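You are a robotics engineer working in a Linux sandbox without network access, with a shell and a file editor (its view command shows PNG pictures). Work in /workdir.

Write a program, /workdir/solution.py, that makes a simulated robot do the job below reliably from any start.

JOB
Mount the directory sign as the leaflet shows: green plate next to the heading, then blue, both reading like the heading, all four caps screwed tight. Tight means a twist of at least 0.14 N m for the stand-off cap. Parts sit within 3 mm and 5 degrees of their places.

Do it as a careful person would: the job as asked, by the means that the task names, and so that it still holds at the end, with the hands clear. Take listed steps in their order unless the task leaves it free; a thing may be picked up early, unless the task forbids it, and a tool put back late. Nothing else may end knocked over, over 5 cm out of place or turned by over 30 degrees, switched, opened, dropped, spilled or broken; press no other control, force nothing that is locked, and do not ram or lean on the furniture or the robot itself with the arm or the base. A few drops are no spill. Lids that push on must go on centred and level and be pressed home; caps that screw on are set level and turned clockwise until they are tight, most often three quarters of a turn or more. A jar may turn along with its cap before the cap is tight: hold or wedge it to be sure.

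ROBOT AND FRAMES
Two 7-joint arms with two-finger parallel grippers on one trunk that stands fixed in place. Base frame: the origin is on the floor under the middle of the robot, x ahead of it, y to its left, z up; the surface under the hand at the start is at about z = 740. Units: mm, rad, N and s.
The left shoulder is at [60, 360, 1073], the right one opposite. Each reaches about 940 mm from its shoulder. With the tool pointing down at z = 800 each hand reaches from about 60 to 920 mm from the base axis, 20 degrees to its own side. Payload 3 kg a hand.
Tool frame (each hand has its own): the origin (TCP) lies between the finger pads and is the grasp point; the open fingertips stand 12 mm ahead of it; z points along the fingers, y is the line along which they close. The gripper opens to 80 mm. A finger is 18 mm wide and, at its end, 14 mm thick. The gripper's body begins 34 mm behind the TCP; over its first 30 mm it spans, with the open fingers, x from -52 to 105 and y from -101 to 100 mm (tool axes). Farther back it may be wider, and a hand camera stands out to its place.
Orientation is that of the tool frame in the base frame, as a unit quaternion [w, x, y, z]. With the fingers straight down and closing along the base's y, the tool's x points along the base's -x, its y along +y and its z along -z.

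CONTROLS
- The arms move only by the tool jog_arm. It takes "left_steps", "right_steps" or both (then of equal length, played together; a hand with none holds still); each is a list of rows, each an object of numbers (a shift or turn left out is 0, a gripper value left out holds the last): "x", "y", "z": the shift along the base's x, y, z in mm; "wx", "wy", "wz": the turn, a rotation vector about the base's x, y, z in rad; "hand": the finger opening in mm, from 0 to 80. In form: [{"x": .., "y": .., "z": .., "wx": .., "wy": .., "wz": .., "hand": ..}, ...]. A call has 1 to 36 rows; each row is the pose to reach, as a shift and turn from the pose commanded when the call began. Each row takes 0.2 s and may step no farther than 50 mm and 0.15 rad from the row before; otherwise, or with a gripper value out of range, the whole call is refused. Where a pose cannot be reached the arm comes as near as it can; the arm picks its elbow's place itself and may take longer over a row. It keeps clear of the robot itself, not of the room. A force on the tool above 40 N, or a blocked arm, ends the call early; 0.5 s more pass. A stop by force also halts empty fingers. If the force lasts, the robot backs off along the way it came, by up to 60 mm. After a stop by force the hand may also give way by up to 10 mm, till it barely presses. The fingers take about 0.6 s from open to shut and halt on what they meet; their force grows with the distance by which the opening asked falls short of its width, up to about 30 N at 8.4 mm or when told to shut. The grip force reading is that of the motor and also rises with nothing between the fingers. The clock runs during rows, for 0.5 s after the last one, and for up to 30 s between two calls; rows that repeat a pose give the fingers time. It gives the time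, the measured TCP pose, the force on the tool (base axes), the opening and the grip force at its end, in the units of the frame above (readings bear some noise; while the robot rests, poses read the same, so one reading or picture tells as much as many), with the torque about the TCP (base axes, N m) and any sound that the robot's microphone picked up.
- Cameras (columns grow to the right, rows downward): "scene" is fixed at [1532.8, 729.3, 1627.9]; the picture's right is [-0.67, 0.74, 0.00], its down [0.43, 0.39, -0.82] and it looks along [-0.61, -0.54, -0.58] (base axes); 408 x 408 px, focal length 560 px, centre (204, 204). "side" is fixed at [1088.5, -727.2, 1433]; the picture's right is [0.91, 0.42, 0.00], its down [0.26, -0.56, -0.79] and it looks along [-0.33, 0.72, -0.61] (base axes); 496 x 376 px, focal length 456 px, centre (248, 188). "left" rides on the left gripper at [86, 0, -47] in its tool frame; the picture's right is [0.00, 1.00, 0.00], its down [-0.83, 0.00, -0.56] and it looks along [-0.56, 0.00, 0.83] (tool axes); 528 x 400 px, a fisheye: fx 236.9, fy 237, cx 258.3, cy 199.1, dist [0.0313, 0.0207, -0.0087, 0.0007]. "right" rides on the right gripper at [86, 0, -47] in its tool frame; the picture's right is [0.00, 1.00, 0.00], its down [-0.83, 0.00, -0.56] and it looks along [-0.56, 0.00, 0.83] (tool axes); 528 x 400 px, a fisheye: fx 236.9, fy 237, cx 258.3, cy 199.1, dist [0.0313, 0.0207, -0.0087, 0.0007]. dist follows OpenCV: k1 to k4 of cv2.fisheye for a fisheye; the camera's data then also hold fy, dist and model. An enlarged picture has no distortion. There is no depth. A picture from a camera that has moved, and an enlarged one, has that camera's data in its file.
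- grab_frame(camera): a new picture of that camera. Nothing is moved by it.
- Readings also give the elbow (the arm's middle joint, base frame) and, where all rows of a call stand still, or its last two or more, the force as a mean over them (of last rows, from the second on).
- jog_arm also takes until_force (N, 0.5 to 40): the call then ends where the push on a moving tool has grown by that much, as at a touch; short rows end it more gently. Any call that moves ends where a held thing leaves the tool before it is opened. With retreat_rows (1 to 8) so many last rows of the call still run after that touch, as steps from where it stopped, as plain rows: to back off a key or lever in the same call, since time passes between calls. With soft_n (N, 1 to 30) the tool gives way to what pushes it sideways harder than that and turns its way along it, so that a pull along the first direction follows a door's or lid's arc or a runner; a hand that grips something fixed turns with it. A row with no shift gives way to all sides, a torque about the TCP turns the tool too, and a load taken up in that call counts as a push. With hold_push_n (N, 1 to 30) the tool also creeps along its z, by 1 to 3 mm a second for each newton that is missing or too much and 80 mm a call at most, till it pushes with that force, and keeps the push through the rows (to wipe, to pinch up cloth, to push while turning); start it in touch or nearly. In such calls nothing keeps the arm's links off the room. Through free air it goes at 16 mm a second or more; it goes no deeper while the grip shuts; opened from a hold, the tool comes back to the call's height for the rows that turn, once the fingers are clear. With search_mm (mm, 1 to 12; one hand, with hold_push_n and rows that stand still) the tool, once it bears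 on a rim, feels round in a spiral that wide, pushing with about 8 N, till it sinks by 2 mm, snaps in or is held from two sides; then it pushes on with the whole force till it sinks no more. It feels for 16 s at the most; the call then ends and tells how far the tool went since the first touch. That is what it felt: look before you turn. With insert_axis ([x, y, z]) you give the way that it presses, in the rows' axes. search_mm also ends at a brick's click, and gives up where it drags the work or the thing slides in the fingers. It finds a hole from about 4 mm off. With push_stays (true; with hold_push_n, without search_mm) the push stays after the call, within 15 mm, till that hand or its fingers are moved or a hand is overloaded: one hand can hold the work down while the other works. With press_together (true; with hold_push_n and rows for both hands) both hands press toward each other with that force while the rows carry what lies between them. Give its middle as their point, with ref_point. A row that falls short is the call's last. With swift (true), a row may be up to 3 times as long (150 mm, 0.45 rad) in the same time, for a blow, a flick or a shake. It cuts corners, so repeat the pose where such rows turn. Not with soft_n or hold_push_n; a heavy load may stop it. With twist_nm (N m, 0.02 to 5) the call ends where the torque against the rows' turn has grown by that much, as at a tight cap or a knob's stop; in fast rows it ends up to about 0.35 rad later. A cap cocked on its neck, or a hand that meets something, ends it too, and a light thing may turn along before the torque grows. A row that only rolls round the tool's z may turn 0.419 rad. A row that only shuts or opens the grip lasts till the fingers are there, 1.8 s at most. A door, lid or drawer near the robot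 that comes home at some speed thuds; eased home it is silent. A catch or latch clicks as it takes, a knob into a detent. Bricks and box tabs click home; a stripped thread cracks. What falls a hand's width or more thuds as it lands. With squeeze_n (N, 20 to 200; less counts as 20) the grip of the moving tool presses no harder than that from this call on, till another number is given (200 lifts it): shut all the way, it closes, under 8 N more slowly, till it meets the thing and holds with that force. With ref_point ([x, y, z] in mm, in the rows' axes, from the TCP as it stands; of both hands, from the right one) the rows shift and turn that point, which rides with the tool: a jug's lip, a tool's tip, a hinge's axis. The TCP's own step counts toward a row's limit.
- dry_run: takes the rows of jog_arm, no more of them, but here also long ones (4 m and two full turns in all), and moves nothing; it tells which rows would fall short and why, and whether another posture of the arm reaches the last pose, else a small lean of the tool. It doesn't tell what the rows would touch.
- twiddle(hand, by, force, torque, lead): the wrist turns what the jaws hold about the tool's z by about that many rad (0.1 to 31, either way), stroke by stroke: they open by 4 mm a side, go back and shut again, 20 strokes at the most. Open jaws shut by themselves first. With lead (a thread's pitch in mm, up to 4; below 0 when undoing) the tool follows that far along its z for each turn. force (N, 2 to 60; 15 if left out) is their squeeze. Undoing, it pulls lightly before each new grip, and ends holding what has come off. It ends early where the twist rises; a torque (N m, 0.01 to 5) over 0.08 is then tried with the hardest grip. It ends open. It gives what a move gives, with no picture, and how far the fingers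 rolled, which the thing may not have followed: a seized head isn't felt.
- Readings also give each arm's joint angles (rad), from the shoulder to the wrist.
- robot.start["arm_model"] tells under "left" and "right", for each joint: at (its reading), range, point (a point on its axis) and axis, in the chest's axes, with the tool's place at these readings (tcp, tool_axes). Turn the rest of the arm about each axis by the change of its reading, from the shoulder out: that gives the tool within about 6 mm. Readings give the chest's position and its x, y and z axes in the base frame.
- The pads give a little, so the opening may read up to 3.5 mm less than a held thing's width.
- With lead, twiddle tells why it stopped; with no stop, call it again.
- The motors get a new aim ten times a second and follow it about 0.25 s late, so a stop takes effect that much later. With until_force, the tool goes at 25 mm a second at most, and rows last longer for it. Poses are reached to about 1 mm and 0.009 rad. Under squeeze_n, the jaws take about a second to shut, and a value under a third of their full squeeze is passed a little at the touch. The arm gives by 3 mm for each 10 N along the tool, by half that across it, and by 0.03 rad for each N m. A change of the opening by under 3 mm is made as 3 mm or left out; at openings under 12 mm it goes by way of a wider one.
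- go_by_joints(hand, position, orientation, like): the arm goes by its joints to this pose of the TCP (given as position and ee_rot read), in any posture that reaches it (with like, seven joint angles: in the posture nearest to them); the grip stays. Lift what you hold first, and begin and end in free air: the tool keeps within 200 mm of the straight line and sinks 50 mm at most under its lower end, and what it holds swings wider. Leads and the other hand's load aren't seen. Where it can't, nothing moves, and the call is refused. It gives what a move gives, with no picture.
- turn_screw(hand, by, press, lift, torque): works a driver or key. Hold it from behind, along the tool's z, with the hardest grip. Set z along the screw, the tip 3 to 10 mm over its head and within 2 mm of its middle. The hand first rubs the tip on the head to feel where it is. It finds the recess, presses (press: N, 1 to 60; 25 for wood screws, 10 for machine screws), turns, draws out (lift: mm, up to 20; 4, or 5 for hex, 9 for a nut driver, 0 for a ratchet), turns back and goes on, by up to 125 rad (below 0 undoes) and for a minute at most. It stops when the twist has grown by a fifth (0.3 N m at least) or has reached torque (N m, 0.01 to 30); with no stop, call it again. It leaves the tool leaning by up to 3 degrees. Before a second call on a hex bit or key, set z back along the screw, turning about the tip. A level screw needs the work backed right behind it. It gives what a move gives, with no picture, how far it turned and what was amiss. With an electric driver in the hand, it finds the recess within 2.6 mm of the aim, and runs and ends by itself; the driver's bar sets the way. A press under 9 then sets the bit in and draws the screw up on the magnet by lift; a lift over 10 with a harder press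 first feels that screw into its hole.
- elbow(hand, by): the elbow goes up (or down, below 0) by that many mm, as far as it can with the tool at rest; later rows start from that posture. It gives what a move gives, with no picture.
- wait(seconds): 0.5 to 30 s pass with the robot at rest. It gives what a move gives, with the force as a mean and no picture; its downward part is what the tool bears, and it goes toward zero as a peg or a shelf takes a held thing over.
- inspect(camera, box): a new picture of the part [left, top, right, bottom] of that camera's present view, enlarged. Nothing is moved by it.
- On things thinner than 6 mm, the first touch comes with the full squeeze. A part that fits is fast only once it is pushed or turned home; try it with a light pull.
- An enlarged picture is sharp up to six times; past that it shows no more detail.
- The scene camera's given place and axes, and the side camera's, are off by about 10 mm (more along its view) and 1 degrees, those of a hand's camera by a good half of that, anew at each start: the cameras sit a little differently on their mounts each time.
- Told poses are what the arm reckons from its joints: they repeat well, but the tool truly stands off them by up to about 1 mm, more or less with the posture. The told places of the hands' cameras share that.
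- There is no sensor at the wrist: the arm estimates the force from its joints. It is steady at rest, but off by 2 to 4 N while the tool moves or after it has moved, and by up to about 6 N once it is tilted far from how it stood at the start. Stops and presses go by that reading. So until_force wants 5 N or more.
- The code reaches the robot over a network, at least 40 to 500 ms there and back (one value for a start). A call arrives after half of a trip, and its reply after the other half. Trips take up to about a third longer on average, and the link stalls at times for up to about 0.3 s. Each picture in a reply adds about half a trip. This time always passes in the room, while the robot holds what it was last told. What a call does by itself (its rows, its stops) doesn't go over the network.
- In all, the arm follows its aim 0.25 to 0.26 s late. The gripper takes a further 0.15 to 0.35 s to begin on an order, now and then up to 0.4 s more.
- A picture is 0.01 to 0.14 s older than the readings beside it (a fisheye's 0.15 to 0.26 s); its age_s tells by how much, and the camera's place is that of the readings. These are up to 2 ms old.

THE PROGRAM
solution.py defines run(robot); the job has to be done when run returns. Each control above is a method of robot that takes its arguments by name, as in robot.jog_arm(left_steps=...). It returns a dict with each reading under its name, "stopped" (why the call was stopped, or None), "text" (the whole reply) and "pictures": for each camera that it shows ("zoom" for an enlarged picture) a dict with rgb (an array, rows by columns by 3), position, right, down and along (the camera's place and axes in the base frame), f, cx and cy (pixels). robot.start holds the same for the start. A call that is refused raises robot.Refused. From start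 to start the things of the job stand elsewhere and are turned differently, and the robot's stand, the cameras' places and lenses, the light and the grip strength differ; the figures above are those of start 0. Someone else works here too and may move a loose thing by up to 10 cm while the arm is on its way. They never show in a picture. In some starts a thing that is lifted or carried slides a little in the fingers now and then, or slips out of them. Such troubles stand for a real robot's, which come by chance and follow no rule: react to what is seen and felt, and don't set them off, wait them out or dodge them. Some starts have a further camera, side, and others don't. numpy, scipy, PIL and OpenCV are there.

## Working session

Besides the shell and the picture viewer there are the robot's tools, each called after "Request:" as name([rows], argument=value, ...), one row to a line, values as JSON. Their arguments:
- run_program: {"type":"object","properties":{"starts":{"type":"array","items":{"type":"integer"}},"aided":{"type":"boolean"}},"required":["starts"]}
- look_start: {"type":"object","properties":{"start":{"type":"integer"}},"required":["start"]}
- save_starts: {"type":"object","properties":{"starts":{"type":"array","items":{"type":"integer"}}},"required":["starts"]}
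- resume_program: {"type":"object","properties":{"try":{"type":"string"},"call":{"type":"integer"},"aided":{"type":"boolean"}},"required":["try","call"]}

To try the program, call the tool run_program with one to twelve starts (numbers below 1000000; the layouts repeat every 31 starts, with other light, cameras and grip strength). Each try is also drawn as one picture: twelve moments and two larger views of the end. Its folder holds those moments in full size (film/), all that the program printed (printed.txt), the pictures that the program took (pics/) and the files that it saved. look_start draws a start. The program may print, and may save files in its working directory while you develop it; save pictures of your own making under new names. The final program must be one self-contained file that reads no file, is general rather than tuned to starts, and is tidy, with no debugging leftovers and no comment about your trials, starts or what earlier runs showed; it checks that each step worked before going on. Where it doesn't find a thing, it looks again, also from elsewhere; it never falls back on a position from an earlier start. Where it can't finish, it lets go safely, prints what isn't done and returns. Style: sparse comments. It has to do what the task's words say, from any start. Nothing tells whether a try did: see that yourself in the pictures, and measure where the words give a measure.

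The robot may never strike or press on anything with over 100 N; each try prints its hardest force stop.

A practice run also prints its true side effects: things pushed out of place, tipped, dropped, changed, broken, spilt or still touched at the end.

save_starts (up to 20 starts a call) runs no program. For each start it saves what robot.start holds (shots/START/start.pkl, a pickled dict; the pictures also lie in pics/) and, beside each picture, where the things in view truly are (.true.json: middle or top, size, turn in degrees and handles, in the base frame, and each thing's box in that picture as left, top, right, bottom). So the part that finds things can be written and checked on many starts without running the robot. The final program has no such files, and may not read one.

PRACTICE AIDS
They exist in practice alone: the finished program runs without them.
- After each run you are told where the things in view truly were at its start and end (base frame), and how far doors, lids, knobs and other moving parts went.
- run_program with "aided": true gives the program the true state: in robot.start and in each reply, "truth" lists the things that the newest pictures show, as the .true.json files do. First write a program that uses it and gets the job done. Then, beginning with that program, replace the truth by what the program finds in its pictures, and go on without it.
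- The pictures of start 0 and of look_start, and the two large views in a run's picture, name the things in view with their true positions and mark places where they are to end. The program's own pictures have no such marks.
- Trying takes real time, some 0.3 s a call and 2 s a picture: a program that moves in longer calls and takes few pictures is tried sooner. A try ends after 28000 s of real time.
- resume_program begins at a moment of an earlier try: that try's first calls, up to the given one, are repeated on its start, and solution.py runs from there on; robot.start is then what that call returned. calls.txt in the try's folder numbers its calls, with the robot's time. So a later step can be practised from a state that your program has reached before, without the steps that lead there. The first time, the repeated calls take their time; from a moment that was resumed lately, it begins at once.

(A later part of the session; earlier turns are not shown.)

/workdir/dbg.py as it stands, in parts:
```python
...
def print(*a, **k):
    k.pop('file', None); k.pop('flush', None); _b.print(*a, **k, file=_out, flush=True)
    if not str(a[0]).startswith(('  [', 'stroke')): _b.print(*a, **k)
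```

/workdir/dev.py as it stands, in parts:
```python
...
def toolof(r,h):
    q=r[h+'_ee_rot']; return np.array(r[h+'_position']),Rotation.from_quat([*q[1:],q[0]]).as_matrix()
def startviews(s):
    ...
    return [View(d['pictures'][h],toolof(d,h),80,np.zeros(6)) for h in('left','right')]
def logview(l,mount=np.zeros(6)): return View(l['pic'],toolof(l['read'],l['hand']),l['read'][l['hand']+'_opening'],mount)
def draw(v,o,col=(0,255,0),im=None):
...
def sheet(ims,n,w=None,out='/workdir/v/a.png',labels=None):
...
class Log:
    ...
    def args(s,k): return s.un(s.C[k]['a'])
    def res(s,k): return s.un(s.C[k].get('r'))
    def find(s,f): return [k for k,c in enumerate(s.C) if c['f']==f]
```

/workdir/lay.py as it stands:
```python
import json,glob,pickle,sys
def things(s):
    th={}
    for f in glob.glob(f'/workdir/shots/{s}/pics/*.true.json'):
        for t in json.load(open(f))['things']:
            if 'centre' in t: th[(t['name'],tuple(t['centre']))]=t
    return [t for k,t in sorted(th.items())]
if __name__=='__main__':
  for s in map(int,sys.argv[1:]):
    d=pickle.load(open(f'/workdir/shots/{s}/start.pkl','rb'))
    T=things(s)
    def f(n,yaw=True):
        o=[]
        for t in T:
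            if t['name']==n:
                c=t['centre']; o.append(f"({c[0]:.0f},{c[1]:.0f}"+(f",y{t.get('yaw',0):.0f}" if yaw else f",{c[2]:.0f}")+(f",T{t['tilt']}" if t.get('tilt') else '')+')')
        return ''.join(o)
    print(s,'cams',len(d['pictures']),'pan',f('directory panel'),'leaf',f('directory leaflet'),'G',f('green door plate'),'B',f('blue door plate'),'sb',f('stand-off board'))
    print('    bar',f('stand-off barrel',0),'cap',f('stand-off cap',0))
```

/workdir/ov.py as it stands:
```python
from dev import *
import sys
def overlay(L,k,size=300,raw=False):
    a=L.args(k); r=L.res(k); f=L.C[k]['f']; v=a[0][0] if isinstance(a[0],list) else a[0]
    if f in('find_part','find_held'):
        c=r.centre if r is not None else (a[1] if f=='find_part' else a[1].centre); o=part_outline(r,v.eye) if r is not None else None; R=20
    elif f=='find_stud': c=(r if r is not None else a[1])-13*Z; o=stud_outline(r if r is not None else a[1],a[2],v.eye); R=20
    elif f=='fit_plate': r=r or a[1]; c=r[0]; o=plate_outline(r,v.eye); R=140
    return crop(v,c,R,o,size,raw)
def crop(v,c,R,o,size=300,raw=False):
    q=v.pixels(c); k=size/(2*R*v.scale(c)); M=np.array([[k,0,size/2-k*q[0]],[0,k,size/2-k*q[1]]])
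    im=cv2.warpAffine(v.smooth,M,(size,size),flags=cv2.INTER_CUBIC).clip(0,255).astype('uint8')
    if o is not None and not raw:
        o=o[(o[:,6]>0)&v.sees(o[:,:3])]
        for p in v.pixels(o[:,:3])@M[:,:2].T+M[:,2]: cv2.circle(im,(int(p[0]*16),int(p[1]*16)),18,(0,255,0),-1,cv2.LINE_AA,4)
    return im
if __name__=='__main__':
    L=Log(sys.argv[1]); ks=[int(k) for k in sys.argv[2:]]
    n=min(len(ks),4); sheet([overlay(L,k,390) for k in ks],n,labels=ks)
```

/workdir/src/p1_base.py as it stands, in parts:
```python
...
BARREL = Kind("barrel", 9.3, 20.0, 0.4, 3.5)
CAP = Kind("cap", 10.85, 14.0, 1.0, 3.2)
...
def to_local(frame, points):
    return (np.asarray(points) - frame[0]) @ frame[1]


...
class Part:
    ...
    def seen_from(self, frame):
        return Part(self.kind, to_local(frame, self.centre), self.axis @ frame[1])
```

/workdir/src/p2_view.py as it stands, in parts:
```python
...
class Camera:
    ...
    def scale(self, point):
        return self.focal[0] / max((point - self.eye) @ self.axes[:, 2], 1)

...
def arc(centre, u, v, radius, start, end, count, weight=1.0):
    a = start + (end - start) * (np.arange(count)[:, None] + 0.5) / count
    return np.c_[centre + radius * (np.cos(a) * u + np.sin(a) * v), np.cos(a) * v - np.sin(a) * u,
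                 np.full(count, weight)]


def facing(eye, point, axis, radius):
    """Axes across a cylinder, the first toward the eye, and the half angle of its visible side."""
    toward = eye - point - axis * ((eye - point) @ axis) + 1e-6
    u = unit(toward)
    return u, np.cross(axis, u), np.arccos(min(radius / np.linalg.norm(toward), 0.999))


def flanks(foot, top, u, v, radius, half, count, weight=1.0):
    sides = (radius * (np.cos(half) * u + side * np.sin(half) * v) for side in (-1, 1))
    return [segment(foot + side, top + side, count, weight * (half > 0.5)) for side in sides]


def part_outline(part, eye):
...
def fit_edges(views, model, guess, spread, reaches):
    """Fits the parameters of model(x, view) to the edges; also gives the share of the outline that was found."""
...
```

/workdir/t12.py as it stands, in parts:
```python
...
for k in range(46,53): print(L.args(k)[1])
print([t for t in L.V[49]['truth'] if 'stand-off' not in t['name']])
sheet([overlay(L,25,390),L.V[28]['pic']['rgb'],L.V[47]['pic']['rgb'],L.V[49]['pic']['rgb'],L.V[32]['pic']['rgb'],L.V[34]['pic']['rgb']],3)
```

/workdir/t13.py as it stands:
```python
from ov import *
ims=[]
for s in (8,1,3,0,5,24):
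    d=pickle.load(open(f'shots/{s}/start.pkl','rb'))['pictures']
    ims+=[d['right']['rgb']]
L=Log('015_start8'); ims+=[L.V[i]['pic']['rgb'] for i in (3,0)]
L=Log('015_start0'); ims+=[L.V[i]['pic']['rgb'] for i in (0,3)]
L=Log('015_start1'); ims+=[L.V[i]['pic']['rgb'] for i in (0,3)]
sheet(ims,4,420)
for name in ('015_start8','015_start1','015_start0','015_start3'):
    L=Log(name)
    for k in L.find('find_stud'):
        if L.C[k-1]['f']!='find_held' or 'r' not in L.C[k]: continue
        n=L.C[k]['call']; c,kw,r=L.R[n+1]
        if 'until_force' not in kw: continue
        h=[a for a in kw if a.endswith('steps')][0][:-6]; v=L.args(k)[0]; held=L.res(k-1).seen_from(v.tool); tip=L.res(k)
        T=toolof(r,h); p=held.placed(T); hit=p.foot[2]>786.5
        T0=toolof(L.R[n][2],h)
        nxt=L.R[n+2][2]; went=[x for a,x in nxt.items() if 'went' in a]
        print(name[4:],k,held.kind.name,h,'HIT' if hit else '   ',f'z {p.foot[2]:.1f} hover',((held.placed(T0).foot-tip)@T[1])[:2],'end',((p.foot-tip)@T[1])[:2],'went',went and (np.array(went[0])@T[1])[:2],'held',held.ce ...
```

```bash
cd /workdir && cat src/p8_job.py
```

```text
# ---------------------------------------------------------------- the job

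TRIES = 4
PITCH = 1.0
CAP_SET = STUD_TOP - 4
SURVEY_STOPS = [(480, 200), (610, 200), (740, 200)]


class Job:
    def __init__(self, robot):
        self.world = World()
        link = Link(robot)
        self.arms = [Arm(link, self.world, name) for name in ("left", "right")]
        self.active = self.arms[0]
        self.surveys = 0
        self.tight = set()
        self.way_back = None

    def move(self, arm, pose, opening=None):
        for other in self.arms:
            if other is not arm:
                other.park()
        self.active = arm
        arm.travel(pose, opening)

    def by_nearness(self, point):
        return sorted(self.arms, key=lambda arm: apart(point, arm.shoulder) - 120 * (arm is self.active))

    def go_and_see(self, point, height, arms=None):
        """Brings a camera to see a point from about that height of the hand, unless one does already."""
        arm = self.active
        if (arm in (arms or self.arms) and arm.has_in_view(arm.pose, point) and arm.pose[0][2] > point[2] + 25
                and np.linalg.norm(arm.camera(arm.pose).eye - point) < 1.3 * (height + 50 - point[2]) + 20):
            return arm
        for extra, arm in product((0, 60, 150), arms or self.by_nearness(point)):
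            found = lookouts(arm, point, height + extra)
            if found:
                self.move(arm, min(found, key=lambda option: option[0])[1])
                return arm
        raise Unreachable("no camera can be brought to look there")

    # Finding

    def survey(self):
        """Finds everything anew, from other standpoints each time."""
        world, overview = self.world, {}
        aside = 35 * level(2.4 * self.surveys) * (self.surveys > 0)
        self.surveys += 1
        for arm in sorted(self.arms, key=lambda arm: arm is not self.active):
            overview[arm] = []
            for x, y in SURVEY_STOPS:
                self.move(arm, (np.array([x, arm.side * y, HIGH]) + aside, tool_axes(0)), 80)
                overview[arm].append(arm.frame())
        views = sum(overview.values(), [])
        world.panel = find_panel(views, world.panel)
        world.leaflet = find_leaflet(views, world.panel)
        if not all(arm.calibrated for arm in self.arms):
            for arm in reversed(overview):
                self.calibrate(arm, overview[arm])
            world.leaflet, world.leaflet_margin = find_leaflet(views, world.panel), 6
        world.boards = find_boards(views)
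        world.plates = {name: self.sight_plate(views, name) for name in PLATE_ROW if name not in world.mounted}
        if world.boards and world.plates and world.rack is None:
            world.rack = min(world.boards, key=lambda board: apart(board[0], world.plates["blue"][0]))
        self.find_parts(views)

    def calibrate(self, arm, overview):
        world, near = self.world, []
        options = [(lookouts(arm, world.stud(index), STUD_TOP + 40), index) for index in range(4)]
        found, index = max(options, key=lambda o: len(o[0]) - 0.03 * apart(world.stud(o[1]), arm.shoulder))
        if not found:
            raise Miss(f"the {arm.name} camera cannot be brought near the panel")
        for _, pose in found[len(found) // 6], found[len(found) // 2], found[-1 - len(found) // 6]:
            self.move(arm, pose)
            near += [arm.frame(), arm.zoom(world.stud(index, STUD_TOP - 15), 35)]
        arm.mount, world.panel = fit_mount(overview, near, world.panel)
        arm.calibrated = True
        for view in overview:
            view.correct(arm.mount)

    @staticmethod
    def sight_plate(views, name):
        plate = find_plate(views, name)
        for spread in [4, 4, 5, 0, 0, 0.03], [3, 3, 4, 0.01, 0.05, 0.02]:
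            plate = fit_plate(views, plate, spread, (6, 4, 3, 2)) or plate
        return turn_to_read(views, plate, name)

    def find_parts(self, views):
        world = self.world
        world.parts = []
        wanted = 8 - sum(map(len, world.filled.values()))
        for view in views:
            view.blockers = [world.leaflet_face()]
        blobs = find_blobs(views, world.clutter, wanted + 14)
        while blobs and len(world.parts) < wanted:
            likely = range(min(wanted - len(world.parts), len(blobs)))
            spot = blobs.pop(min(likely, key=lambda i: apart(blobs[i], self.active.pose[0])))
            if all(apart(spot, part.centre) > 14 for part in world.parts):
                with suppress(Unreachable):
                    self.identify(spot, (BARREL, CAP))

    def identify(self, spot, kinds):
        world = self.world
        part = find_part(self.go_and_see(spot, 900).zoom(spot, 28), spot, kinds, world.floor)
        if part and all(apart(part.centre, other.centre) > 12 for other in world.parts):
            world.parts.append(part)

    def measure_panel(self, arm):
        """Measures the panel at both ends."""
        world, views = self.world, []
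        for side in (-1, 1):
            ends = to_world(world.panel, [[side * STUD_SPAN, row, 15] for row in (RULE_ROW, PLATE_ROW["blue"])])
            views.append(self.go_and_see(ends.mean(0), 890, [arm]).zoom(ends, 25))
            views[-1].blockers = [(world.plate_seat(name), PLATE_HALF - 0.2) for name in world.mounted]
        floors = [world.stud_floor(index) for index in range(4)]
        shifts = [best_shift(view, panel_outline(world.panel, floors, view.eye), 14)[0] for view in views]
        along, across = world.panel[1].T[:2]
        guess = nudged(world.panel, np.r_[np.mean(shifts, 0) @ world.panel[1],
                                          0, 0, (shifts[1] - shifts[0]) @ across / (2 * STUD_SPAN)])
        panel, share = fit_flat(views, guess, lambda frame, eye: panel_outline(frame, floors, eye), FINE)
        if share < 0.5:
            raise Miss("the panel is not where it was")
        world.panel = panel

    def sees_on_stud(self, kind, index):
        """Whether a barrel or cap sits level on that stud; the panel's place is corrected by it."""
        world = self.world
        centre = world.stud(index, (PANEL_TOP if kind is BARREL else PLATE_TOP + 1.5) + kind.height / 2)
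        view = self.go_and_see(centre, 830).zoom(centre, 20)
        part = best_part(view, [Part(kind, centre, Z)], 9, [2, 2, 2, 0.1, 0.1, 0.1])
        if part is None or apart(part.centre, centre) > 8 or abs(part.centre[2] - centre[2]) > 4 or part.tilt > 0.15:
            return False
        world.panel = shifted(world.panel, at_height(fit_part(view, part, [1, 1, 1, 0, 0, 0]).centre - centre, 0))
        world.parts = [other for other in world.parts if apart(other.centre, centre) > 10]
        return True

    def sees_mounted(self, name):
        seat = self.world.plate_seat(name)
        view = self.go_and_see(seat[0], 930).zoom(to_world(seat, corners(PLATE_HALF)), 12)
        plate = fit_plate([view], seat, [2, 2, 3, 0.03, 0.03, 0.01], (10, 7, 5, 3, 2))
        ends = [[-STUD_SPAN, 0, 0], [STUD_SPAN, 0, 0]]
        return plate is not None and np.abs(to_world(plate, ends) - to_world(seat, ends)).max() < 3.5

    # Handling

    def close_on(self, grasp):
        arm = grasp.arm
        arm.glide(backed_off(grasp.pose, 24))
        if arm.lower(grasp.pose) > 2.5 and arm.lower(grasp.pose) > 2.5:
            raise Miss("the fingers met something on their way down")
        arm.grip(grasp.width)

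    def pick(self, grasp, part):
        arm, world = grasp.arm, self.world
        self.move(arm, backed_off(grasp.pose, 45), grasp.width + PLAY)
        seen = find_part(arm.zoom(part.centre, 24), part.centre, [part.kind], world.floor)
        if seen is None or abs(seen.axis @ part.axis) < 0.9:
            raise Miss(f"the {part.kind.name} is not where it was")
        spin = turn(swing(part.axis, seen.axis * np.sign(seen.axis @ part.axis)))
        grasp.pose = seen.centre + spin @ (grasp.pose[0] - part.centre), spin @ grasp.pose[1]
        self.close_on(grasp)
        world.parts.remove(part)
        arm.load = seen.seen_from(arm.pose)
        arm.rise()

    def look_in_hand(self, arm, *also):
        expected = arm.load.placed(arm.pose)
        view = arm.zoom([expected.centre, *also], 18)
        arm.load = find_held(view, expected).seen_from(arm.pose)
        return view

    def set_down(self, arm, takers):
        near = arm.pose[0]
        for _ in range(2):
            pose = set_down_pose(arm, arm.load, takers, near)
            if pose is None:
                raise Miss(f"there is no free spot for the {arm.load.kind.name}")
            self.move(arm, backed_off(pose, 35))
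            before, near = arm.load, pose[0]
            self.look_in_hand(arm)
            if np.linalg.norm(arm.load.centre - before.centre) < 2 and abs(arm.load.axis @ before.axis) > 0.99:
                break
        arm.lower(shifted(pose, -3.5 * Z))
        part = arm.load.placed(arm.pose)
        arm.release(arm.width + PLAY)
        arm.glide(backed_off(arm.pose, 45))
        return part

    def shift_part(self, kind, takers):
        """Stands a part upright where one of the takers can lift it along its axis."""
        options = []
        for arm, part in product(self.arms, self.world.parts):
            for grasp in part_grasps(arm, part, PITCHES)[:30:1 if part.tilt > 0.8 else 6] if part.kind is kind else []:
                tilt, _ = landing(part.seen_from(grasp.pose))
                way = min(apart(part.centre, taker.shoulder) for taker in takers)
                options.append((grasp.cost + 60 * tilt + 0.02 * way, grasp, part))
        for _, grasp, part in sorted(options, key=lambda option: option[0])[:6]:
            if set_down_pose(grasp.arm, part.seen_from(grasp.pose), takers, part.centre) is not None:
                self.pick(grasp, part)
                return self.identify(self.set_down(grasp.arm, takers).centre, [kind])
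        raise Miss(f"no {kind.name} can be reached")

    def fetch(self, kind, index):
        """Takes a part along its axis, with an arm that can work at the stud."""
        world = self.world
        takers = stud_workers(self.arms, index)
        if not takers:
            raise Miss("the stud is out of reach")
        for _ in range(4):
            options = [(grasp, part) for arm, part in product(takers, world.parts)
                       if part.kind is kind and part.tilt < 0.6 for grasp in part_grasps(arm, part, [0])[:1]]
            if options:
                grasp, part = min(options, key=lambda o: o[0].cost + 10 * (o[0].arm is not self.active)
                                  + 0.01 * apart(o[1].centre, world.stud(index)))
                self.pick(grasp, part)
                return grasp.arm
            self.shift_part(kind, takers)
        raise Miss(f"no {kind.name} could be stood upright")

    def slip_over_stud(self, arm, index, yaw, depth):
        """Sets the held part on a stud, down to where its foot is at that height."""
        world = self.world

        def pose_for(z):
            axes = turn(swing(tool_axes(yaw) @ arm.load.axis, Z)) @ tool_axes(yaw)
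            return world.stud(index, z) - axes @ arm.load.foot, axes

        for _ in range(3):
            self.move(arm, pose_for(STUD_TOP + 17))
            tip = world.stud(index)
            view = self.look_in_hand(arm, tip - 10 * Z)
            world.panel = shifted(world.panel, find_stud(view, tip, world.stud_floor(index)) - tip)
            if mismatch(arm.pose, pose_for(STUD_TOP + 17), 50) < 5:
                break
        arm.glide(pose_for(STUD_TOP + 5))
        arm.lower(pose_for(depth - 2))
        seat = pose_for(depth)
        if arm.pose[0][2] - seat[0][2] > 1.8 and arm.feel_in(seat) > 1.8:
            raise Miss(f"the {arm.load.kind.name} does not go over the stud")

    # The steps of the leaflet

    def draw_panel_near(self):
        world = self.world
        for _ in range(4):
            if within_reach(self.arms):
                return
            arm, index, axes, shift = plan_drag(self.arms)
            tip = world.stud(index)
            self.move(arm, (tip + 35 * Z, axes), 18)
            tip = find_stud(arm.zoom(tip - 12 * Z, 22), tip, world.stud_floor(index))
            world.panel = shifted(world.panel, tip - world.stud(index))
            self.close_on(Grasp(arm, (tip - 8 * Z, axes), 2 * STUD_RADIUS, 0))
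            arm.glide(shifted(arm.pose, shift), pace=8)
            arm.release(18)
            arm.rise()
            world.panel = dragged(world.panel, index, shift)[-1]
            world.panel = find_panel([self.go_and_see(world.panel[0], 960).frame()], world.panel)
            self.measure_panel(self.active)
        raise Miss("the panel is out of reach")

    def mount_barrel(self, index):
        arm = self.fetch(BARREL, index)
        yaws = turning_range(arm, index)[2:-2]
        now = arm.coordinates(arm.pose)[5]
        self.slip_over_stud(arm, index, min(yaws, key=lambda yaw: abs(yaw - now)), PANEL_TOP)
        arm.release(arm.width + PLAY)
        arm.rise(50)

    def mount_plate(self, name):
        world = self.world
        grasp = plate_grasp(self.arms, name)
        if grasp is None:
            raise Miss(f"the {name} plate cannot be reached")
        arm = grasp.arm
        self.measure_panel(arm)
        self.move(arm, backed_off(grasp.pose, 80), grasp.width + 16)
        plate = fit_plate([arm.frame()], world.plates[name], [4, 4, 2, 0.03, 0.02, 0.03], (12, 8, 5, 3, 2))
        if plate is None:
            raise Miss(f"the {name} plate is not where it was")
        grasp.pose = compose(plate, relative(world.plates[name], grasp.pose))
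        self.close_on(grasp)
        del world.plates[name]
        self.way_back, arm.load = plate, (name, relative(arm.pose, plate))
        arm.rise(60)
        self.lay_plate(arm, world.plate_seat(name), STUD_TOP - BARREL_TOP)

    def lay_plate(self, arm, seat, clearance):
        def pose_for(height):
            return compose(shifted(seat, height * Z), relative(arm.load[1], (0 * Z, np.eye(3))))

        for _ in range(3):
            self.move(arm, pose_for(clearance + 26))
            plate = fit_plate([arm.frame()], compose(arm.pose, arm.load[1]), [4, 1, 2, 0.02, 0.1, 0.02], (20, 14, 9, 6, 4, 3))
            if plate is None:
                raise Miss("the plate is not to be seen between the fingers")
            arm.load = arm.load[0], relative(arm.pose, plate)
            if mismatch(arm.pose, pose_for(clearance + 26)) < 4:
                break
        arm.glide(pose_for(clearance + 7))
        arm.lower(pose_for(-2))
        if arm.pose[0][2] - pose_for(0)[0][2] > 2 and arm.feel_in(pose_for(0)) > 2:
            raise Miss("the plate does not go down")
        arm.release(arm.width + 8)
        arm.rise(50)

    def set_cap(self, index):
        arm = self.fetch(CAP, index)
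        yaws = turning_range(arm, index)
        now = arm.coordinates(arm.pose)[5]
        self.slip_over_stud(arm, index, min(yaws[5:], key=lambda yaw: abs(yaw - now)), CAP_SET)
        axis = self.world.stud(index), np.eye(3)
        hold = relative(axis, arm.pose)
        arm.load = None
        arm.follow([compose((axis[0], turn(-angle * Z)), hold) for angle in np.linspace(0.125, 1.25, 10)])
        arm.release(arm.width + PLAY)
        arm.rise(25)

    def tighten(self, index):
        world = self.world
        ranges = {arm: turning_range(arm, index) for arm in self.arms}
        arm = max(ranges, key=lambda arm: len(ranges[arm]) + 6 * (arm is self.active))
        yaws, turned = ranges[arm], 1.0
        if len(yaws) < 3:
            raise Miss("the cap is out of reach")
        self.move(arm, (world.stud(index, CAP_SET + GRIP_HEIGHT + 25), tool_axes(yaws[-1])), 2 * CAP.radius + PLAY)
        if not self.sees_on_stud(CAP, index):
            raise Miss("the cap is not where it was")
        for _ in range(14):
            if turned > 27:
                break
            foot = max(CAP_SET - PITCH * turned / (2 * np.pi), PLATE_TOP)
            start = world.stud(index, foot + GRIP_HEIGHT), tool_axes(yaws[-1])
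            if arm.pose[0][2] > start[0][2] + 5:
                arm.lower(start)
            arm.glide(start)
            arm.grip(2 * CAP.radius)
            before = arm.reading("torque")[2]
            stroke = arm.roll(yaws[-1] - yaws[0], PITCH * (yaws[-1] - yaws[0]) / (2 * np.pi) * (foot > PLATE_TOP), twist_nm=0.2)
            held = arm.reading("torque")[2]
            stopped, grip = bool(arm.link.state["stopped"]), arm.reading("grip_force")
            turned += stroke
            arm.release(2 * CAP.radius + PLAY)
            print("stroke", round(stroke, 2), round(turned, 1), stopped, before, held, arm.reading("torque")[2], arm.pose[0], arm.width, grip, arm.reading("ft_force"), _near("cap", world.stud(index)), _near("panel", world.panel[0]))
            arm.roll(-stroke)
        arm.rise(30)
        self.tight.add(index)

    # Trying and trying again

    def let_go(self):
        """Puts down what is held, opens the fingers and lifts them clear."""
        arm = self.active
        if arm.load is not None:
            try:
                arm.rise(max(STUD_TOP + 40 - arm.pose[0][2], 5))
                if isinstance(arm.load, Part):
                    self.set_down(arm, self.arms)
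                else:
                    self.lay_plate(arm, self.way_back, 0)
                return
            except Miss as miss:
                print(f"Putting down: {miss}.")
        arm.release(min(arm.opening + 12, 80))
        arm.glide(backed_off(arm.pose, max(STUD_TOP + 45 - arm.pose[0][2], 5)))

    def look_round(self):
        self.survey()
        self.draw_panel_near()

    def attempt(self, task, action, done):
        """Does a step and checks it. After a miss, everything is looked for anew."""
        for count in range(TRIES):
            try:
                if count:
                    self.let_go()
                    self.look_round()
                    if done():
                        return
                action()
                if done():
                    return
                raise Miss("it is not seen to be done")
            except Miss as miss:
                print(f"Trouble in {task}: {miss}.")
        raise Stuck(task)

    def run(self):
        world = self.world
        self.attempt("finding the things", self.look_round, lambda: bool(world.parts))
        supply = np.mean([part.centre for part in world.parts], 0)
        shoulder = min((arm.shoulder for arm in self.arms), key=lambda shoulder: apart(shoulder, supply))
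        order = sorted(range(4), key=lambda index: -apart(world.stud(index), shoulder))
        for index in order:
            self.attempt("mounting a barrel", lambda: self.mount_barrel(index), lambda: self.sees_on_stud(BARREL, index))
            world.filled[BARREL].add(index)
        for name in PLATE_ROW:
            self.attempt(f"mounting the {name} plate", lambda: self.mount_plate(name), lambda: self.sees_mounted(name))
            world.plates.pop(name, None)
            world.mounted.append(name)
        for index in order:
            self.attempt("setting a cap on", lambda: self.set_cap(index), lambda: self.sees_on_stud(CAP, index))
            world.filled[CAP].add(index)
            self.attempt("tightening a cap", lambda: self.tighten(index), lambda: index in self.tight)

    def unfinished(self):
        counts = [(4 - len(self.world.filled[BARREL]), "barrels not mounted"), (4 - len(self.tight), "caps not tight")]
        return ([f"{count} {what}" for count, what in counts if count]
                + [f"the {name} plate not mounted" for name in PLATE_ROW if name not in self.world.mounted])


def run(robot):
    job = Job(robot)
    try:
        job.run()
    except Stuck as step:
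        print(f"Gave up {step}.")
        job.let_go()
    for arm in job.arms:
        arm.park()
    print("Not done: " + ", ".join(job.unfinished()) + "." if job.unfinished() else "The sign is mounted.")
```

```bash
cd /workdir && ls runs | tail -20; for s in 0 3; do echo == $s; cat runs/015_start$s/printed.txt | tail -30; done; ./tr 015_start3 "Trouble" 7 1 190 | head -90
```

```text
007_start0
008_start0
009_start0
010_start3
011_start44
011_start45
011_start46
011_start52
011_start53
011_start55
011_start59
011_start61
012_start3
013_start1
013_start3
014_start3
015_start0
015_start1
015_start3
015_start8
== 0
Trouble in mounting the green plate: what was held has slipped out.
Trouble in setting a cap on: what was held has slipped out.
Trouble in setting a cap on: no cap can be reached.
Trouble in setting a cap on: no cap can be reached.
Trouble in setting a cap on: no cap can be reached.
Gave up setting a cap on.
Not done: 1 caps not tight.
== 3
Trouble in mounting a barrel: what was held has slipped out.
Trouble in mounting a barrel: no barrel can be reached.
Trouble in mounting a barrel: no barrel can be reached.
Trouble in mounting a barrel: no barrel can be reached.
Trouble in mounting a barrel: no barrel can be reached.
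Gave up mounting a barrel.
Not done: 1 barrels not mounted, 4 caps not tight, the green plate not mounted, the blue plate not mounted.
 [74 t137] #28 find_stud [30] [723.23 26.44 788.8 ] shift [0.43 0.81 0. ] m 0.79
 [76 t140] lower short 2.5 right [724. 27.2 772.1] yaw 0.06 F [-1.2 -0.4 2.5] op 18.3 g 31.9
 [79 t143] sees_on_stud barrel 3 True panel [617.34 91.7 756.8 ]
 [81 t146] #29 find_part [32] barrel [591.83 -240.35 756. ] tilt 0.0 m 0.82 err [-0.17 -0.35 0. ] tilt 0 yaw 17.0
 [83 t149] lower short 0.6 right [591.8 -240.9 761. ] yaw 0.00 F [-0.2 0.2 1. ] op 29.3 g 0.1
 [84 t150] grip right [591.9 -241. 761.1] yaw 0.00 F [0. -0.2 1. ] op 18.3 g 31.9
 [86 t155] STOP stopped in row 12 (right hand): the held thing left the tool; the commanded pose is now the measured
Trouble in mounting a barrel: what was held has slipped out.
 [101 t174] #30 find_panel [33, 34, 35, 36, 37, 38] [618.81 91.31 756.8 ] yaw -3.60 tilt 0.0 err [-0.19 -0.69 -7.2 ] tilt 0 yaw -4.0
--
 [147 t281] #60 find_part [58] barrel [655.78 -238.72 756. ] tilt 0.0 m 0.84 err [-0.22 -0.72 0. ] tilt 0 yaw -58.0
 [149 t284] lower short 0.5 right [656. -238.7 761.8] yaw 0.00 F [0.2 1.2 -0.1] op 28.8 g 0.0
 [150 t286] grip right [656. -239. 761.7] yaw -0.00 F [0.3 0.5 -1.4] op 18.3 g 31.4
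 [153 t290] #61 find_held [59] barrel [511.93 115.76 815.82] tilt 0.2 m 0.95 err [-0.07 -0.24 -0.18] tilt 0 yaw -59.0
 [153 t290] #62 find_stud [59] [513.45 116.26 788.8 ] shift [1.3 0.21 0. ] m 0.92
 [155 t294] lower short 2.1 right [514. 116.8 772.4] yaw 0.09 F [-1.2 0.2 1.7] op 17.8 g 29.4
 [158 t296] sees_on_stud barrel 0 True panel [619.03 90.78 756.8 ]
Trouble in mounting a barrel: no barrel can be reached.
 [173 t316] #63 find_panel [61, 62, 63, 64, 65, 66] [618.77 91.38 756.8 ] yaw -3.65 tilt 0.0 err [-0.23 -0.62 -7.2 ] tilt 0 yaw -4.0
--
 [203 t391] #87 find_part [79] None
 [204 t391] #88 find_part [80] None
 [207 t399] #89 find_part [81] None
 [209 t403] #90 find_part [82] None
 [211 t406] #91 find_part [83] None
 [213 t410] #92 find_part [84] None
 [215 t414] sees_on_stud barrel 2 False panel [618.77 91.38 756.8 ]
Trouble in mounting a barrel: no barrel can be reached.
 [230 t433] #93 find_panel [86, 87, 88, 89, 90, 91] [619.16 91.37 756.8 ] yaw -3.66 tilt 0.0 err [0.16 -0.63 -7.2 ] tilt 0 yaw -4.0
--
 [256 t499] #116 find_part [103] None
 [258 t504] #117 find_part [104] None
 [260 t507] #118 find_part [105] None
 [263 t513] #119 find_part [106] None
 [265 t517] #120 find_part [107] None
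 [267 t520] #121 find_part [108] None
 [270 t525] sees_on_stud barrel 2 False panel [619.16 91.37 756.8 ]
Trouble in mounting a barrel: no barrel can be reached.
 [285 t543] #122 find_panel [110, 111, 112, 113, 114, 115] [618.47 91.41 756.8 ] yaw -3.67 tilt 0.0 err [-0.53 -0.59 -7.2 ] tilt 0 yaw -4.0
--
 [311 t609] #145 find_part [127] None
 [314 t615] #146 find_part [128] None
 [317 t622] #147 find_part [129] None
 [319 t626] #148 find_part [130] None
 [322 t632] #149 find_part [131] None
 [325 t639] #150 find_part [132] None
 [327 t643] sees_on_stud barrel 2 False panel [618.47 91.41 756.8 ]
Trouble in mounting a barrel: no barrel can be reached.
Gave up mounting a barrel.
```

View /workdir/start0/pics/000_scene.png

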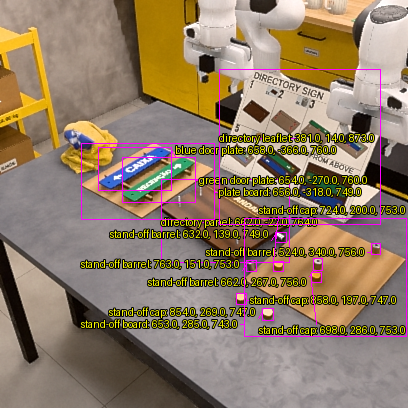

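```bash
cd /workdir && ls runs/015_start0 runs/015_start3 | head -40; cat > t14.py <<'E'
from dev import *
import sys
L=Log(sys.argv[1])
for i,(c,k,r) in enumerate(L.R):
    if r.get('stopped') and 'left the tool' in r['stopped']:
        h='left' if 'left_steps' in k else 'right'
        print(i,c,r['t'],h,r[h+'_position'],r[h+'_opening'],r['stopped'][:60], '|', r['text'][-150:].replace('\n',' '))
T=[v['truth'] for v in L.V if v['truth']]
seen={}
for v in L.V[-int(sys.argv[2]):]:
    for t in v['truth'] or []:
        if 'stand-off' in t['name']: seen[(t['name'],tuple(t['centre']))]=(t.get('tilt'),t.get('yaw'))
for k,v in seen.items(): print(k,v)
E
python3 t14.py 015_start0 30; python3 t14.py 015_start3 30; python3 t14.py 015_start1 1; ./tr 015_start0 "Trouble in setting" 5 1 190 | head -60
```

```text
runs/015_start0:
calls.txt
film
film.png
log.pkl
pics
printed.txt
solution.py
trace.txt

runs/015_start3:
calls.txt
film
film.png
log.pkl
pics
printed.txt
solution.py
trace.txt
154 jog_arm 276.3 right [674.8, -269.3, 819.7] 25.3 stopped in row 4 (right hand): the held thing left the tool; | , [-0.0001, 1.0, 0.0001], [0.0, -0.0001, 1.0]] stopped in row 4 (right hand): the held thing left the tool; the commanded pose is now the measured one
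540 jog_arm 893.7 left [699.2, 138.5, 830.0] 0.0 stopped in row 5 (left hand): the held thing left the tool;  | [0.0001, 1.0, 0.0001], [-0.0001, -0.0001, 1.0]] stopped in row 5 (left hand): the held thing left the tool; the commanded pose is now the measured one
('stand-off barrel', (706.0, -135.0, 767.0)) (0, 70.0)
('stand-off barrel', (655.0, 87.0, 767.0)) (180, 84.0)
('stand-off barrel', (630.0, -127.0, 767.0)) (0, -81.0)
('stand-off barrel', (730.0, 79.0, 767.0)) (0, 175.0)
('stand-off cap', (858.0, 197.0, 747.0)) (0, 45.0)
('stand-off cap', (730.0, 79.0, 792.0)) (0, -91.0)
('stand-off cap', (706.0, -135.0, 789.0)) (0, -11.0)
('stand-off cap', (630.0, -127.0, 789.0)) (0, 81.0)
('stand-off board', (653.0, 285.0, 743.0)) (0, 91.0)
('stand-off barrel', (707.0, -134.0, 767.0)) (0, 70.0)
('stand-off barrel', (655.0, 89.0, 767.0)) (180, 85.0)
('stand-off barrel', (630.0, -125.0, 767.0)) (0, -81.0)
('stand-off barrel', (730.0, 81.0, 767.0)) (0, 175.0)
('stand-off cap', (730.0, 81.0, 789.0)) (0, -28.0)
('stand-off cap', (706.0, -134.0, 789.0)) (0, -11.0)
('stand-off cap', (631.0, -125.0, 789.0)) (0, 81.0)
('stand-off cap', (774.0, 222.0, 785.0)) (0, 45.0)
('stand-off cap', (772.0, 222.0, 790.0)) (1, 45.0)
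('stand-off cap', (772.0, 221.0, 753.0)) (0, 44.0)
('stand-off cap', (772.0, 222.0, 793.0)) (0, 44.0)
85 jog_arm 154.9 right [512.4, 111.3, 830.0] 0.0 stopped in row 12 (right hand): the held thing left the tool | , 0.0], [-0.0001, 1.0, 0.0], [0.0, 0.0, 1.0]] stopped in row 12 (right hand): the held thing left the tool; the commanded pose is now the measured one
('stand-off barrel', (524.0, 44.0, 767.0)) (0, -3.0)
('stand-off barrel', (729.0, 102.0, 767.0)) (0, -102.0)
('stand-off barrel', (724.0, 27.0, 767.0)) (0, -50.0)
('stand-off barrel', (514.0, 117.0, 767.0)) (0, -64.0)
('stand-off cap', (569.0, -125.0, 753.0)) (0, 125.0)
('stand-off cap', (442.0, -177.0, 747.0)) (0, 101.0)
('stand-off cap', (615.0, -121.0, 753.0)) (0, 58.0)
('stand-off cap', (596.0, -178.0, 753.0)) (0, 136.0)
('stand-off board', (650.0, -235.0, 743.0)) (0, -90.0)
87 jog_arm 184.6 right [722.4, -176.1, 830.1] 0.0 stopped in row 5 (right hand): the held thing left the tool; | 0.0004, 1.0, -0.0004], [-0.0001, 0.0004, 1.0]] stopped in row 5 (right hand): the held thing left the tool; the commanded pose is now the measured one
368 jog_arm 704.7 right [605.7, -334.7, 801.2] 0.0 stopped in row 3 (right hand): the held thing left the tool; | ], [0.0, 1.0, 0.0001], [0.0001, -0.0001, 1.0]] stopped in row 3 (right hand): the held thing left the tool; the commanded pose is now the measured one
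582 jog_arm 1086.5 right [505.0, -182.9, 795.9] 0.0 stopped in row 3 (right hand): the held thing left the tool; | , 0.0, 0.0], [0.0, 1.0, 0.0], [0.0, 0.0, 1.0]] stopped in row 3 (right hand): the held thing left the tool; the commanded pose is now the measured one
('stand-off barrel', (649.0, 99.0, 767.0)) (0, -161.0)
('stand-off barrel', (568.0, -114.0, 767.0)) (0, -142.0)
('stand-off barrel', (574.0, 102.0, 767.0)) (0, 2.0)
('stand-off barrel', (644.0, -117.0, 767.0)) (0, 9.0)
('stand-off cap', (567.0, -115.0, 792.0)) (0, 28.0)
('stand-off cap', (643.0, -117.0, 789.0)) (0, -101.0)
('stand-off cap', (649.0, 99.0, 789.0)) (0, -28.0)
('stand-off cap', (573.0, 101.0, 789.0)) (0, -87.0)
('stand-off board', (650.0, -335.0, 743.0)) (0, -90.0)
 [534 t884] #89 find_part [95] cap [771.15 221.76 753. ] tilt 0.0 m 0.86 err [-0.85 0.76 0. ] tilt 0 yaw 44.0
 [536 t886] #90 find_part [96] cap [771.25 221.58 753. ] tilt 0.0 m 0.88 err [-0.75 0.58 0. ] tilt 0 yaw 44.0
 [538 t890] lower short 0.3 left [771.4 221.3 761.2] yaw -0.00 F [0.8 -0.4 2.7] op 31.7 g 0.1
 [539 t891] grip left [771.3 221.3 761.1] yaw -0.00 F [0.8 -0.4 2.5] op 21.1 g 29.8
 [541 t894] STOP stopped in row 5 (left hand): the held thing left the tool; the commanded pose is now the measured o
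Trouble in setting a cap on: what was held has slipped out.
 [556 t913] #91 find_panel [97, 98, 99, 100, 101, 102] [658.92 -21.15 756.8 ] yaw 83.63 tilt 0.0 err [-1.08 -1.15 -7.2 ] tilt 0 yaw 84.0
 [559 t931] #95 find_part [103] cap [727.93 220.39 747.78] tilt 176.5 m 0.90 err [-44.07 -1.61 -45.22] tilt 0 yaw 44.0
 [561 t934] sees_on_stud cap 1 False panel [658.92 -21.15 756.8 ]
Trouble in setting a cap on: no cap can be reached.
 [576 t954] #96 find_panel [105, 106, 107, 108, 109, 110] [659.33 -21.62 756.8 ] yaw 83.79 tilt 0.0 err [-0.67 -1.62 -7.2 ] tilt 0 yaw 84.0
 [580 t974] #100 find_part [111] cap [727.16 220.77 748.52] tilt 176.6 m 0.91 err [-44.84 -1.23 -44.48] tilt 0 yaw 44.0
 [582 t977] sees_on_stud cap 1 False panel [659.33 -21.62 756.8 ]
Trouble in setting a cap on: no cap can be reached.
 [599 t998] #101 find_panel [113, 114, 115, 116, 117, 118] [659.09 -21.55 756.8 ] yaw 83.75 tilt 0.0 err [-0.91 -1.55 -7.2 ] tilt 0 yaw 84.0
 [602 t1016] #105 find_part [119] cap [727.28 220.04 748.42] tilt 176.7 m 0.90 err [-44.72 -1.96 -44.58] tilt 0 yaw 44.0
 [604 t1019] sees_on_stud cap 1 False panel [659.09 -21.55 756.8 ]
Trouble in setting a cap on: no cap can be reached.
Gave up setting a cap on.
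```

```bash
cd /workdir && cat > t15.py <<'E'
from ov import *
ims=[];lab=[]
for run in ('015_start8','015_start1','015_start0'):
    L=Log(run)
    ks=[k for k in L.find('find_held') if L.res(k) is not None and L.res(k).kind is CAP][:1]
    for k in ks:
        v=L.args(k)[0]; r=L.res(k)
        ims+= [crop(v,r.centre,17,part_outline(r,v.eye),440,raw) for raw in (True,False)]; lab+=[f'{run} {k}']*2
        print(v.size, v.scale(r.centre), to_local(v.tool,v.eye), r.seen_from(v.tool))
sheet(ims[::2]+ims[1::2],3,labels=lab[::2]+lab[1::2])
E
python3 t15.py
```

```text
[528 528] 8.754924537242184 [ 74.69  -2.74 -38.5 ] Part(kind=Kind(name='cap', radius=10.85, height=14.0, chamfer=1.0, bore=3.2), centre=array([-2.09,  0.7 ,  9.75]), axis=array([ 0.01,  0.  , -1.  ]))
[528 528] 8.986048580701162 [ 85.38  -5.31 -52.55] Part(kind=Kind(name='cap', radius=10.85, height=14.0, chamfer=1.0, bore=3.2), centre=array([-2.02,  0.53, 11.57]), axis=array([ 0.01, -0.  , -1.  ]))
[528 528] 12.02469345058682 [ 76.35  -2.34 -31.34] Part(kind=Kind(name='cap', radius=10.85, height=14.0, chamfer=1.0, bore=3.2), centre=array([-1.55,  0.79,  8.81]), axis=array([ 0.01,  0.01, -1.  ]))
```

View /workdir/v/a.png

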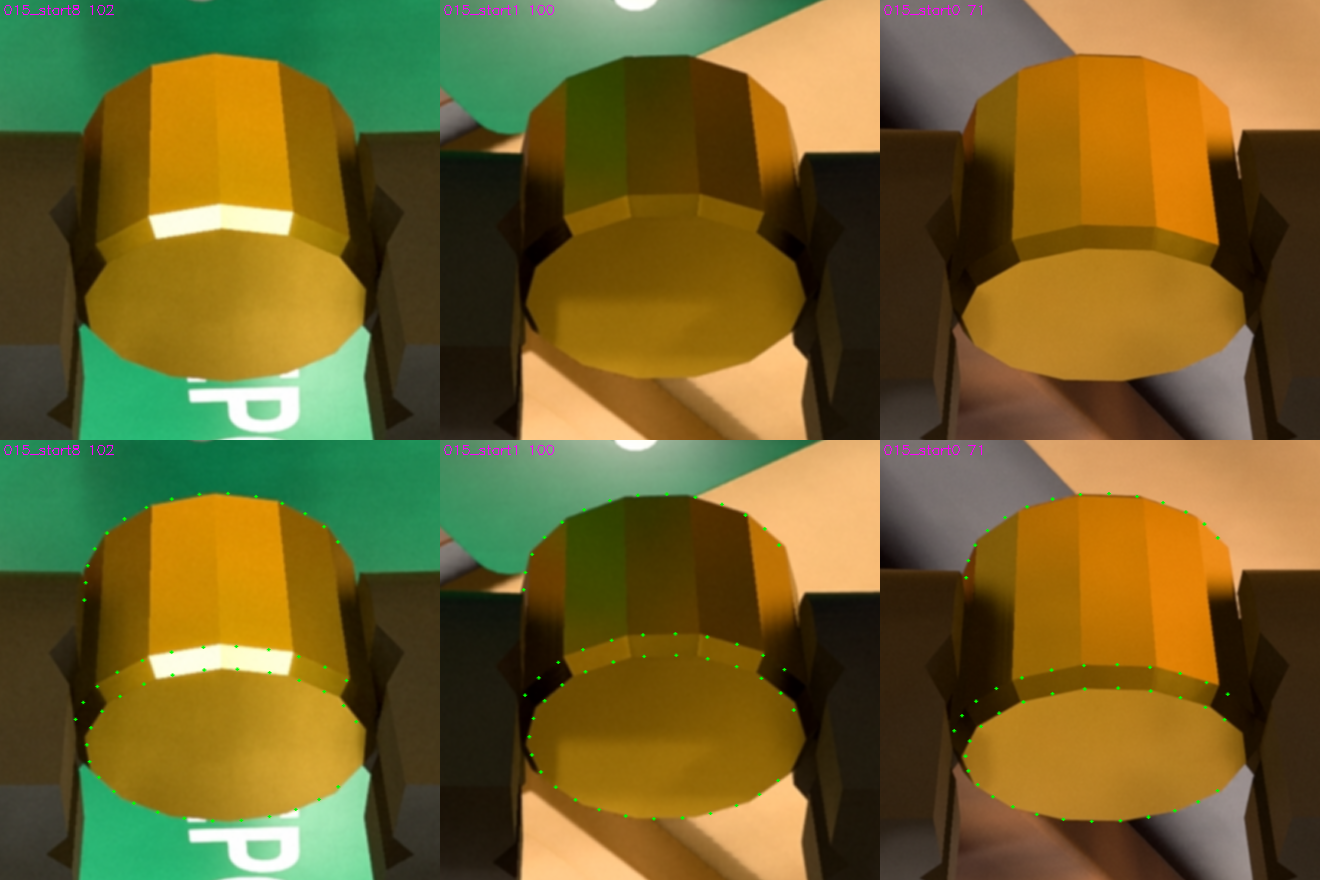

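```bash
cd /workdir && cat > t16.py <<'E'
from dev import *
def outl(c,R,ch,cv,H,eye,kind):
    u,v,half=facing(eye,c,Z,R); top=c+H*Z
    lo=c+cv*Z*(kind is BARREL)
    rows=flanks(lo,top-cv*Z,u,v,R,half,8)
    rows.append(arc(lo,u,v,R,-half,half,24)); rows.append(arc(top-cv*Z,u,v,R,-half,half,24,float(kind is CAP)))
    rows.append(arc(top,u,v,R-ch,0,2*np.pi,48))
    if kind is BARREL: rows.append(arc(top,u,v,3.5,0,2*np.pi,12))
    return np.vstack(rows)
for kind in (CAP,BARREL):
  allx=[]
  for run in ('015_start8','015_start1','015_start0','015_start3','014_start3','013_start1','012_start3'):
    L=Log(run); xs=[]
    for k in L.find('find_part'):
        r=L.res(k)
        if r is None or r.kind is not kind or r.tilt>0: continue
        v=L.args(k)[0]
        if np.linalg.norm(v.eye-r.centre)>150: continue
        f=r.foot
        x,sh=fit_edges([v],lambda x,_:outl(f+[x[0],x[1],0],*x[2:],v.eye,kind),[0,0,kind.radius,kind.chamfer,kind.chamfer,kind.height],[1,1,1,1,1*(kind is CAP),1],(5,4,3,3))
        xs.append(np.r_[x,sh])
    if xs: print(kind.name,run,len(xs),np.median(xs,0),np.std(xs,0)[2:6]); allx+=xs
  print(np.median(allx,0))
E
python3 t16.py; python3 t13.py 2>&1 | tail -50
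```

```text
cap 015_start8 4 [ 0.19  0.11 10.89  1.03  0.96 13.41  0.95] [0.09 0.07 0.09 0.08]
cap 015_start1 5 [ 0.44  0.12 10.93  1.07  0.92 13.43  0.96] [0.02 0.02 0.03 0.15]
cap 015_start0 10 [ 0.25  0.01 10.93  1.12  0.9  13.72  0.93] [0.05 0.05 0.08 0.19]
[ 0.32  0.02 10.93  1.09  0.91 13.48  0.95]
barrel 015_start8 4 [ 0.07  0.02  9.51  0.51  0.4  19.97  0.97] [0.01 0.01 0.   0.01]
barrel 015_start1 6 [ 0.06  0.01  9.48  0.52  0.4  19.99  0.99] [0.01 0.01 0.   0.03]
barrel 015_start0 6 [-0.02 -0.01  9.46  0.5   0.4  20.06  0.96] [0.05 0.01 0.   0.12]
barrel 015_start3 4 [ 0.09 -0.01  9.48  0.51  0.4  19.96  0.98] [0.01 0.01 0.   0.03]
barrel 013_start1 5 [ 0.08 -0.02  9.48  0.51  0.4  19.98  1.  ] [0.02 0.01 0.   0.05]
[ 0.06 -0.    9.48  0.51  0.4  19.98  0.98]
start8 25 barrel right HIT z 787.9 hover [-0.34 -0.4 ] end [ 0.16 -0.58] went [9.37 2.91] held [ 0.93 -0.48  5.44]
start8 88 barrel right     z 756.3 hover [0.   0.12] end [-0.16  0.43] went [] held [ 0.15 -0.3   6.8 ]
start8 91 barrel right     z 757.0 hover [0.01 0.02] end [-0.5   0.14] went [] held [ 0.26 -0.36  5.11]
start8 94 barrel right     z 757.2 hover [0.13 0.57] end [0.41 0.55] went [] held [ 0.57 -0.19  4.76]
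start8 103 cap left HIT z 787.4 hover [0.08 0.08] end [-0.42  0.19] went [-1.45 -1.1 ] held [-2.09  0.7   9.75]
start8 106 cap left HIT z 787.1 hover [-0.73  0.18] end [-0.52 -0.06] went [-2.63  0.24] held [-2.67 -0.96  9.71]
start8 109 cap left HIT z 787.4 hover [-0.65  0.71] end [ 0.02 -0.27] went [-2.92 -1.84] held [-3.34  1.11  9.68]
start8 112 cap right HIT z 787.5 hover [-0.41 -0.15] end [ 0.01 -0.18] went [-0.99  0.67] held [-1.64 -0.2   9.63]
start1 30 barrel right     z 757.1 hover [ 0.14 -0.33] end [0.43 0.41] went [] held [0.8  0.21 5.06]
start1 55 barrel right     z 757.2 hover [-0.09  0.27] end [-0.04  0.2 ] went [] held [0.64 0.4  5.  ]
start1 58 barrel right     z 757.1 hover [-0.04  0.49] end [-0.07 -0.11] went [] held [0.65 0.18 4.86]
start1 82 barrel right     z 757.2 hover [ 0.21 -0.28] end [-0.28 -0.11] went [] held [0.38 0.28 4.68]
start1 103 cap right     z 783.5 hover [-0.03 -0.19] end [-0.82  0.43] went [] held [-1.59  0.25 11.76]
start1 114 cap right     z 783.3 hover [0.21 0.38] end [-0.63 -0.15] went [] held [-1.77  0.27  9.79]
start1 117 cap left     z 783.6 hover [-0.29 -0.06] end [-0.7  0. ] went [] held [-1.96  1.44  8.95]
start1 126 cap right     z 783.7 hover [0.43 0.05] end [-0.45 -0.16] went [] held [-0.88  0.28  9.07]
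start0 32 barrel right     z 757.0 hover [0.35 0.5 ] end [-0.2  -0.63] went [] held [-0.31  0.35  4.93]
start0 35 barrel left     z 756.7 hover [-0.01 -0.4 ] end [ 0.45 -0.52] went [] held [0.69 1.02 5.71]
start0 38 barrel left     z 757.3 hover [-0.55  0.19] end [-0.31  0.67] went [] held [-0.35  0.05  4.76]
start0 44 barrel left     z 756.9 hover [0.14 0.63] end [-0.26 -0.42] went [] held [-0.06  1.04  5.3 ]
start0 75 cap right HIT z 787.3 hover [-0.18 -0.07] end [-0.45 -0.05] went [ 0.82 -1.92] held [-1.51  0.28  9.16]
start0 78 cap left     z 784.1 hover [ 0.44 -0.24] end [-0.64  0.18] went [] held [-1.72  0.8   8.51]
start0 85 cap left HIT z 787.5 hover [-0.13 -0.19] end [-0.18 -0.14] went [-1.6  -0.06] held [-1.58  0.75  9.72]
start3 25 barrel left     z 757.1 hover [-0.27 -0.25] end [ 0.08 -0.65] went [] held [ 1.58 -1.27  5.57]
start3 28 barrel right     z 757.2 hover [-0.37  0.34] end [-0.13  0.55] went [] held [ 0.57 -0.16  4.86]
start3 62 barrel right     z 756.8 hover [-0.04  0.35] end [-0.35  0.38] went [] held [ 0.34 -0.04  5.58]
```

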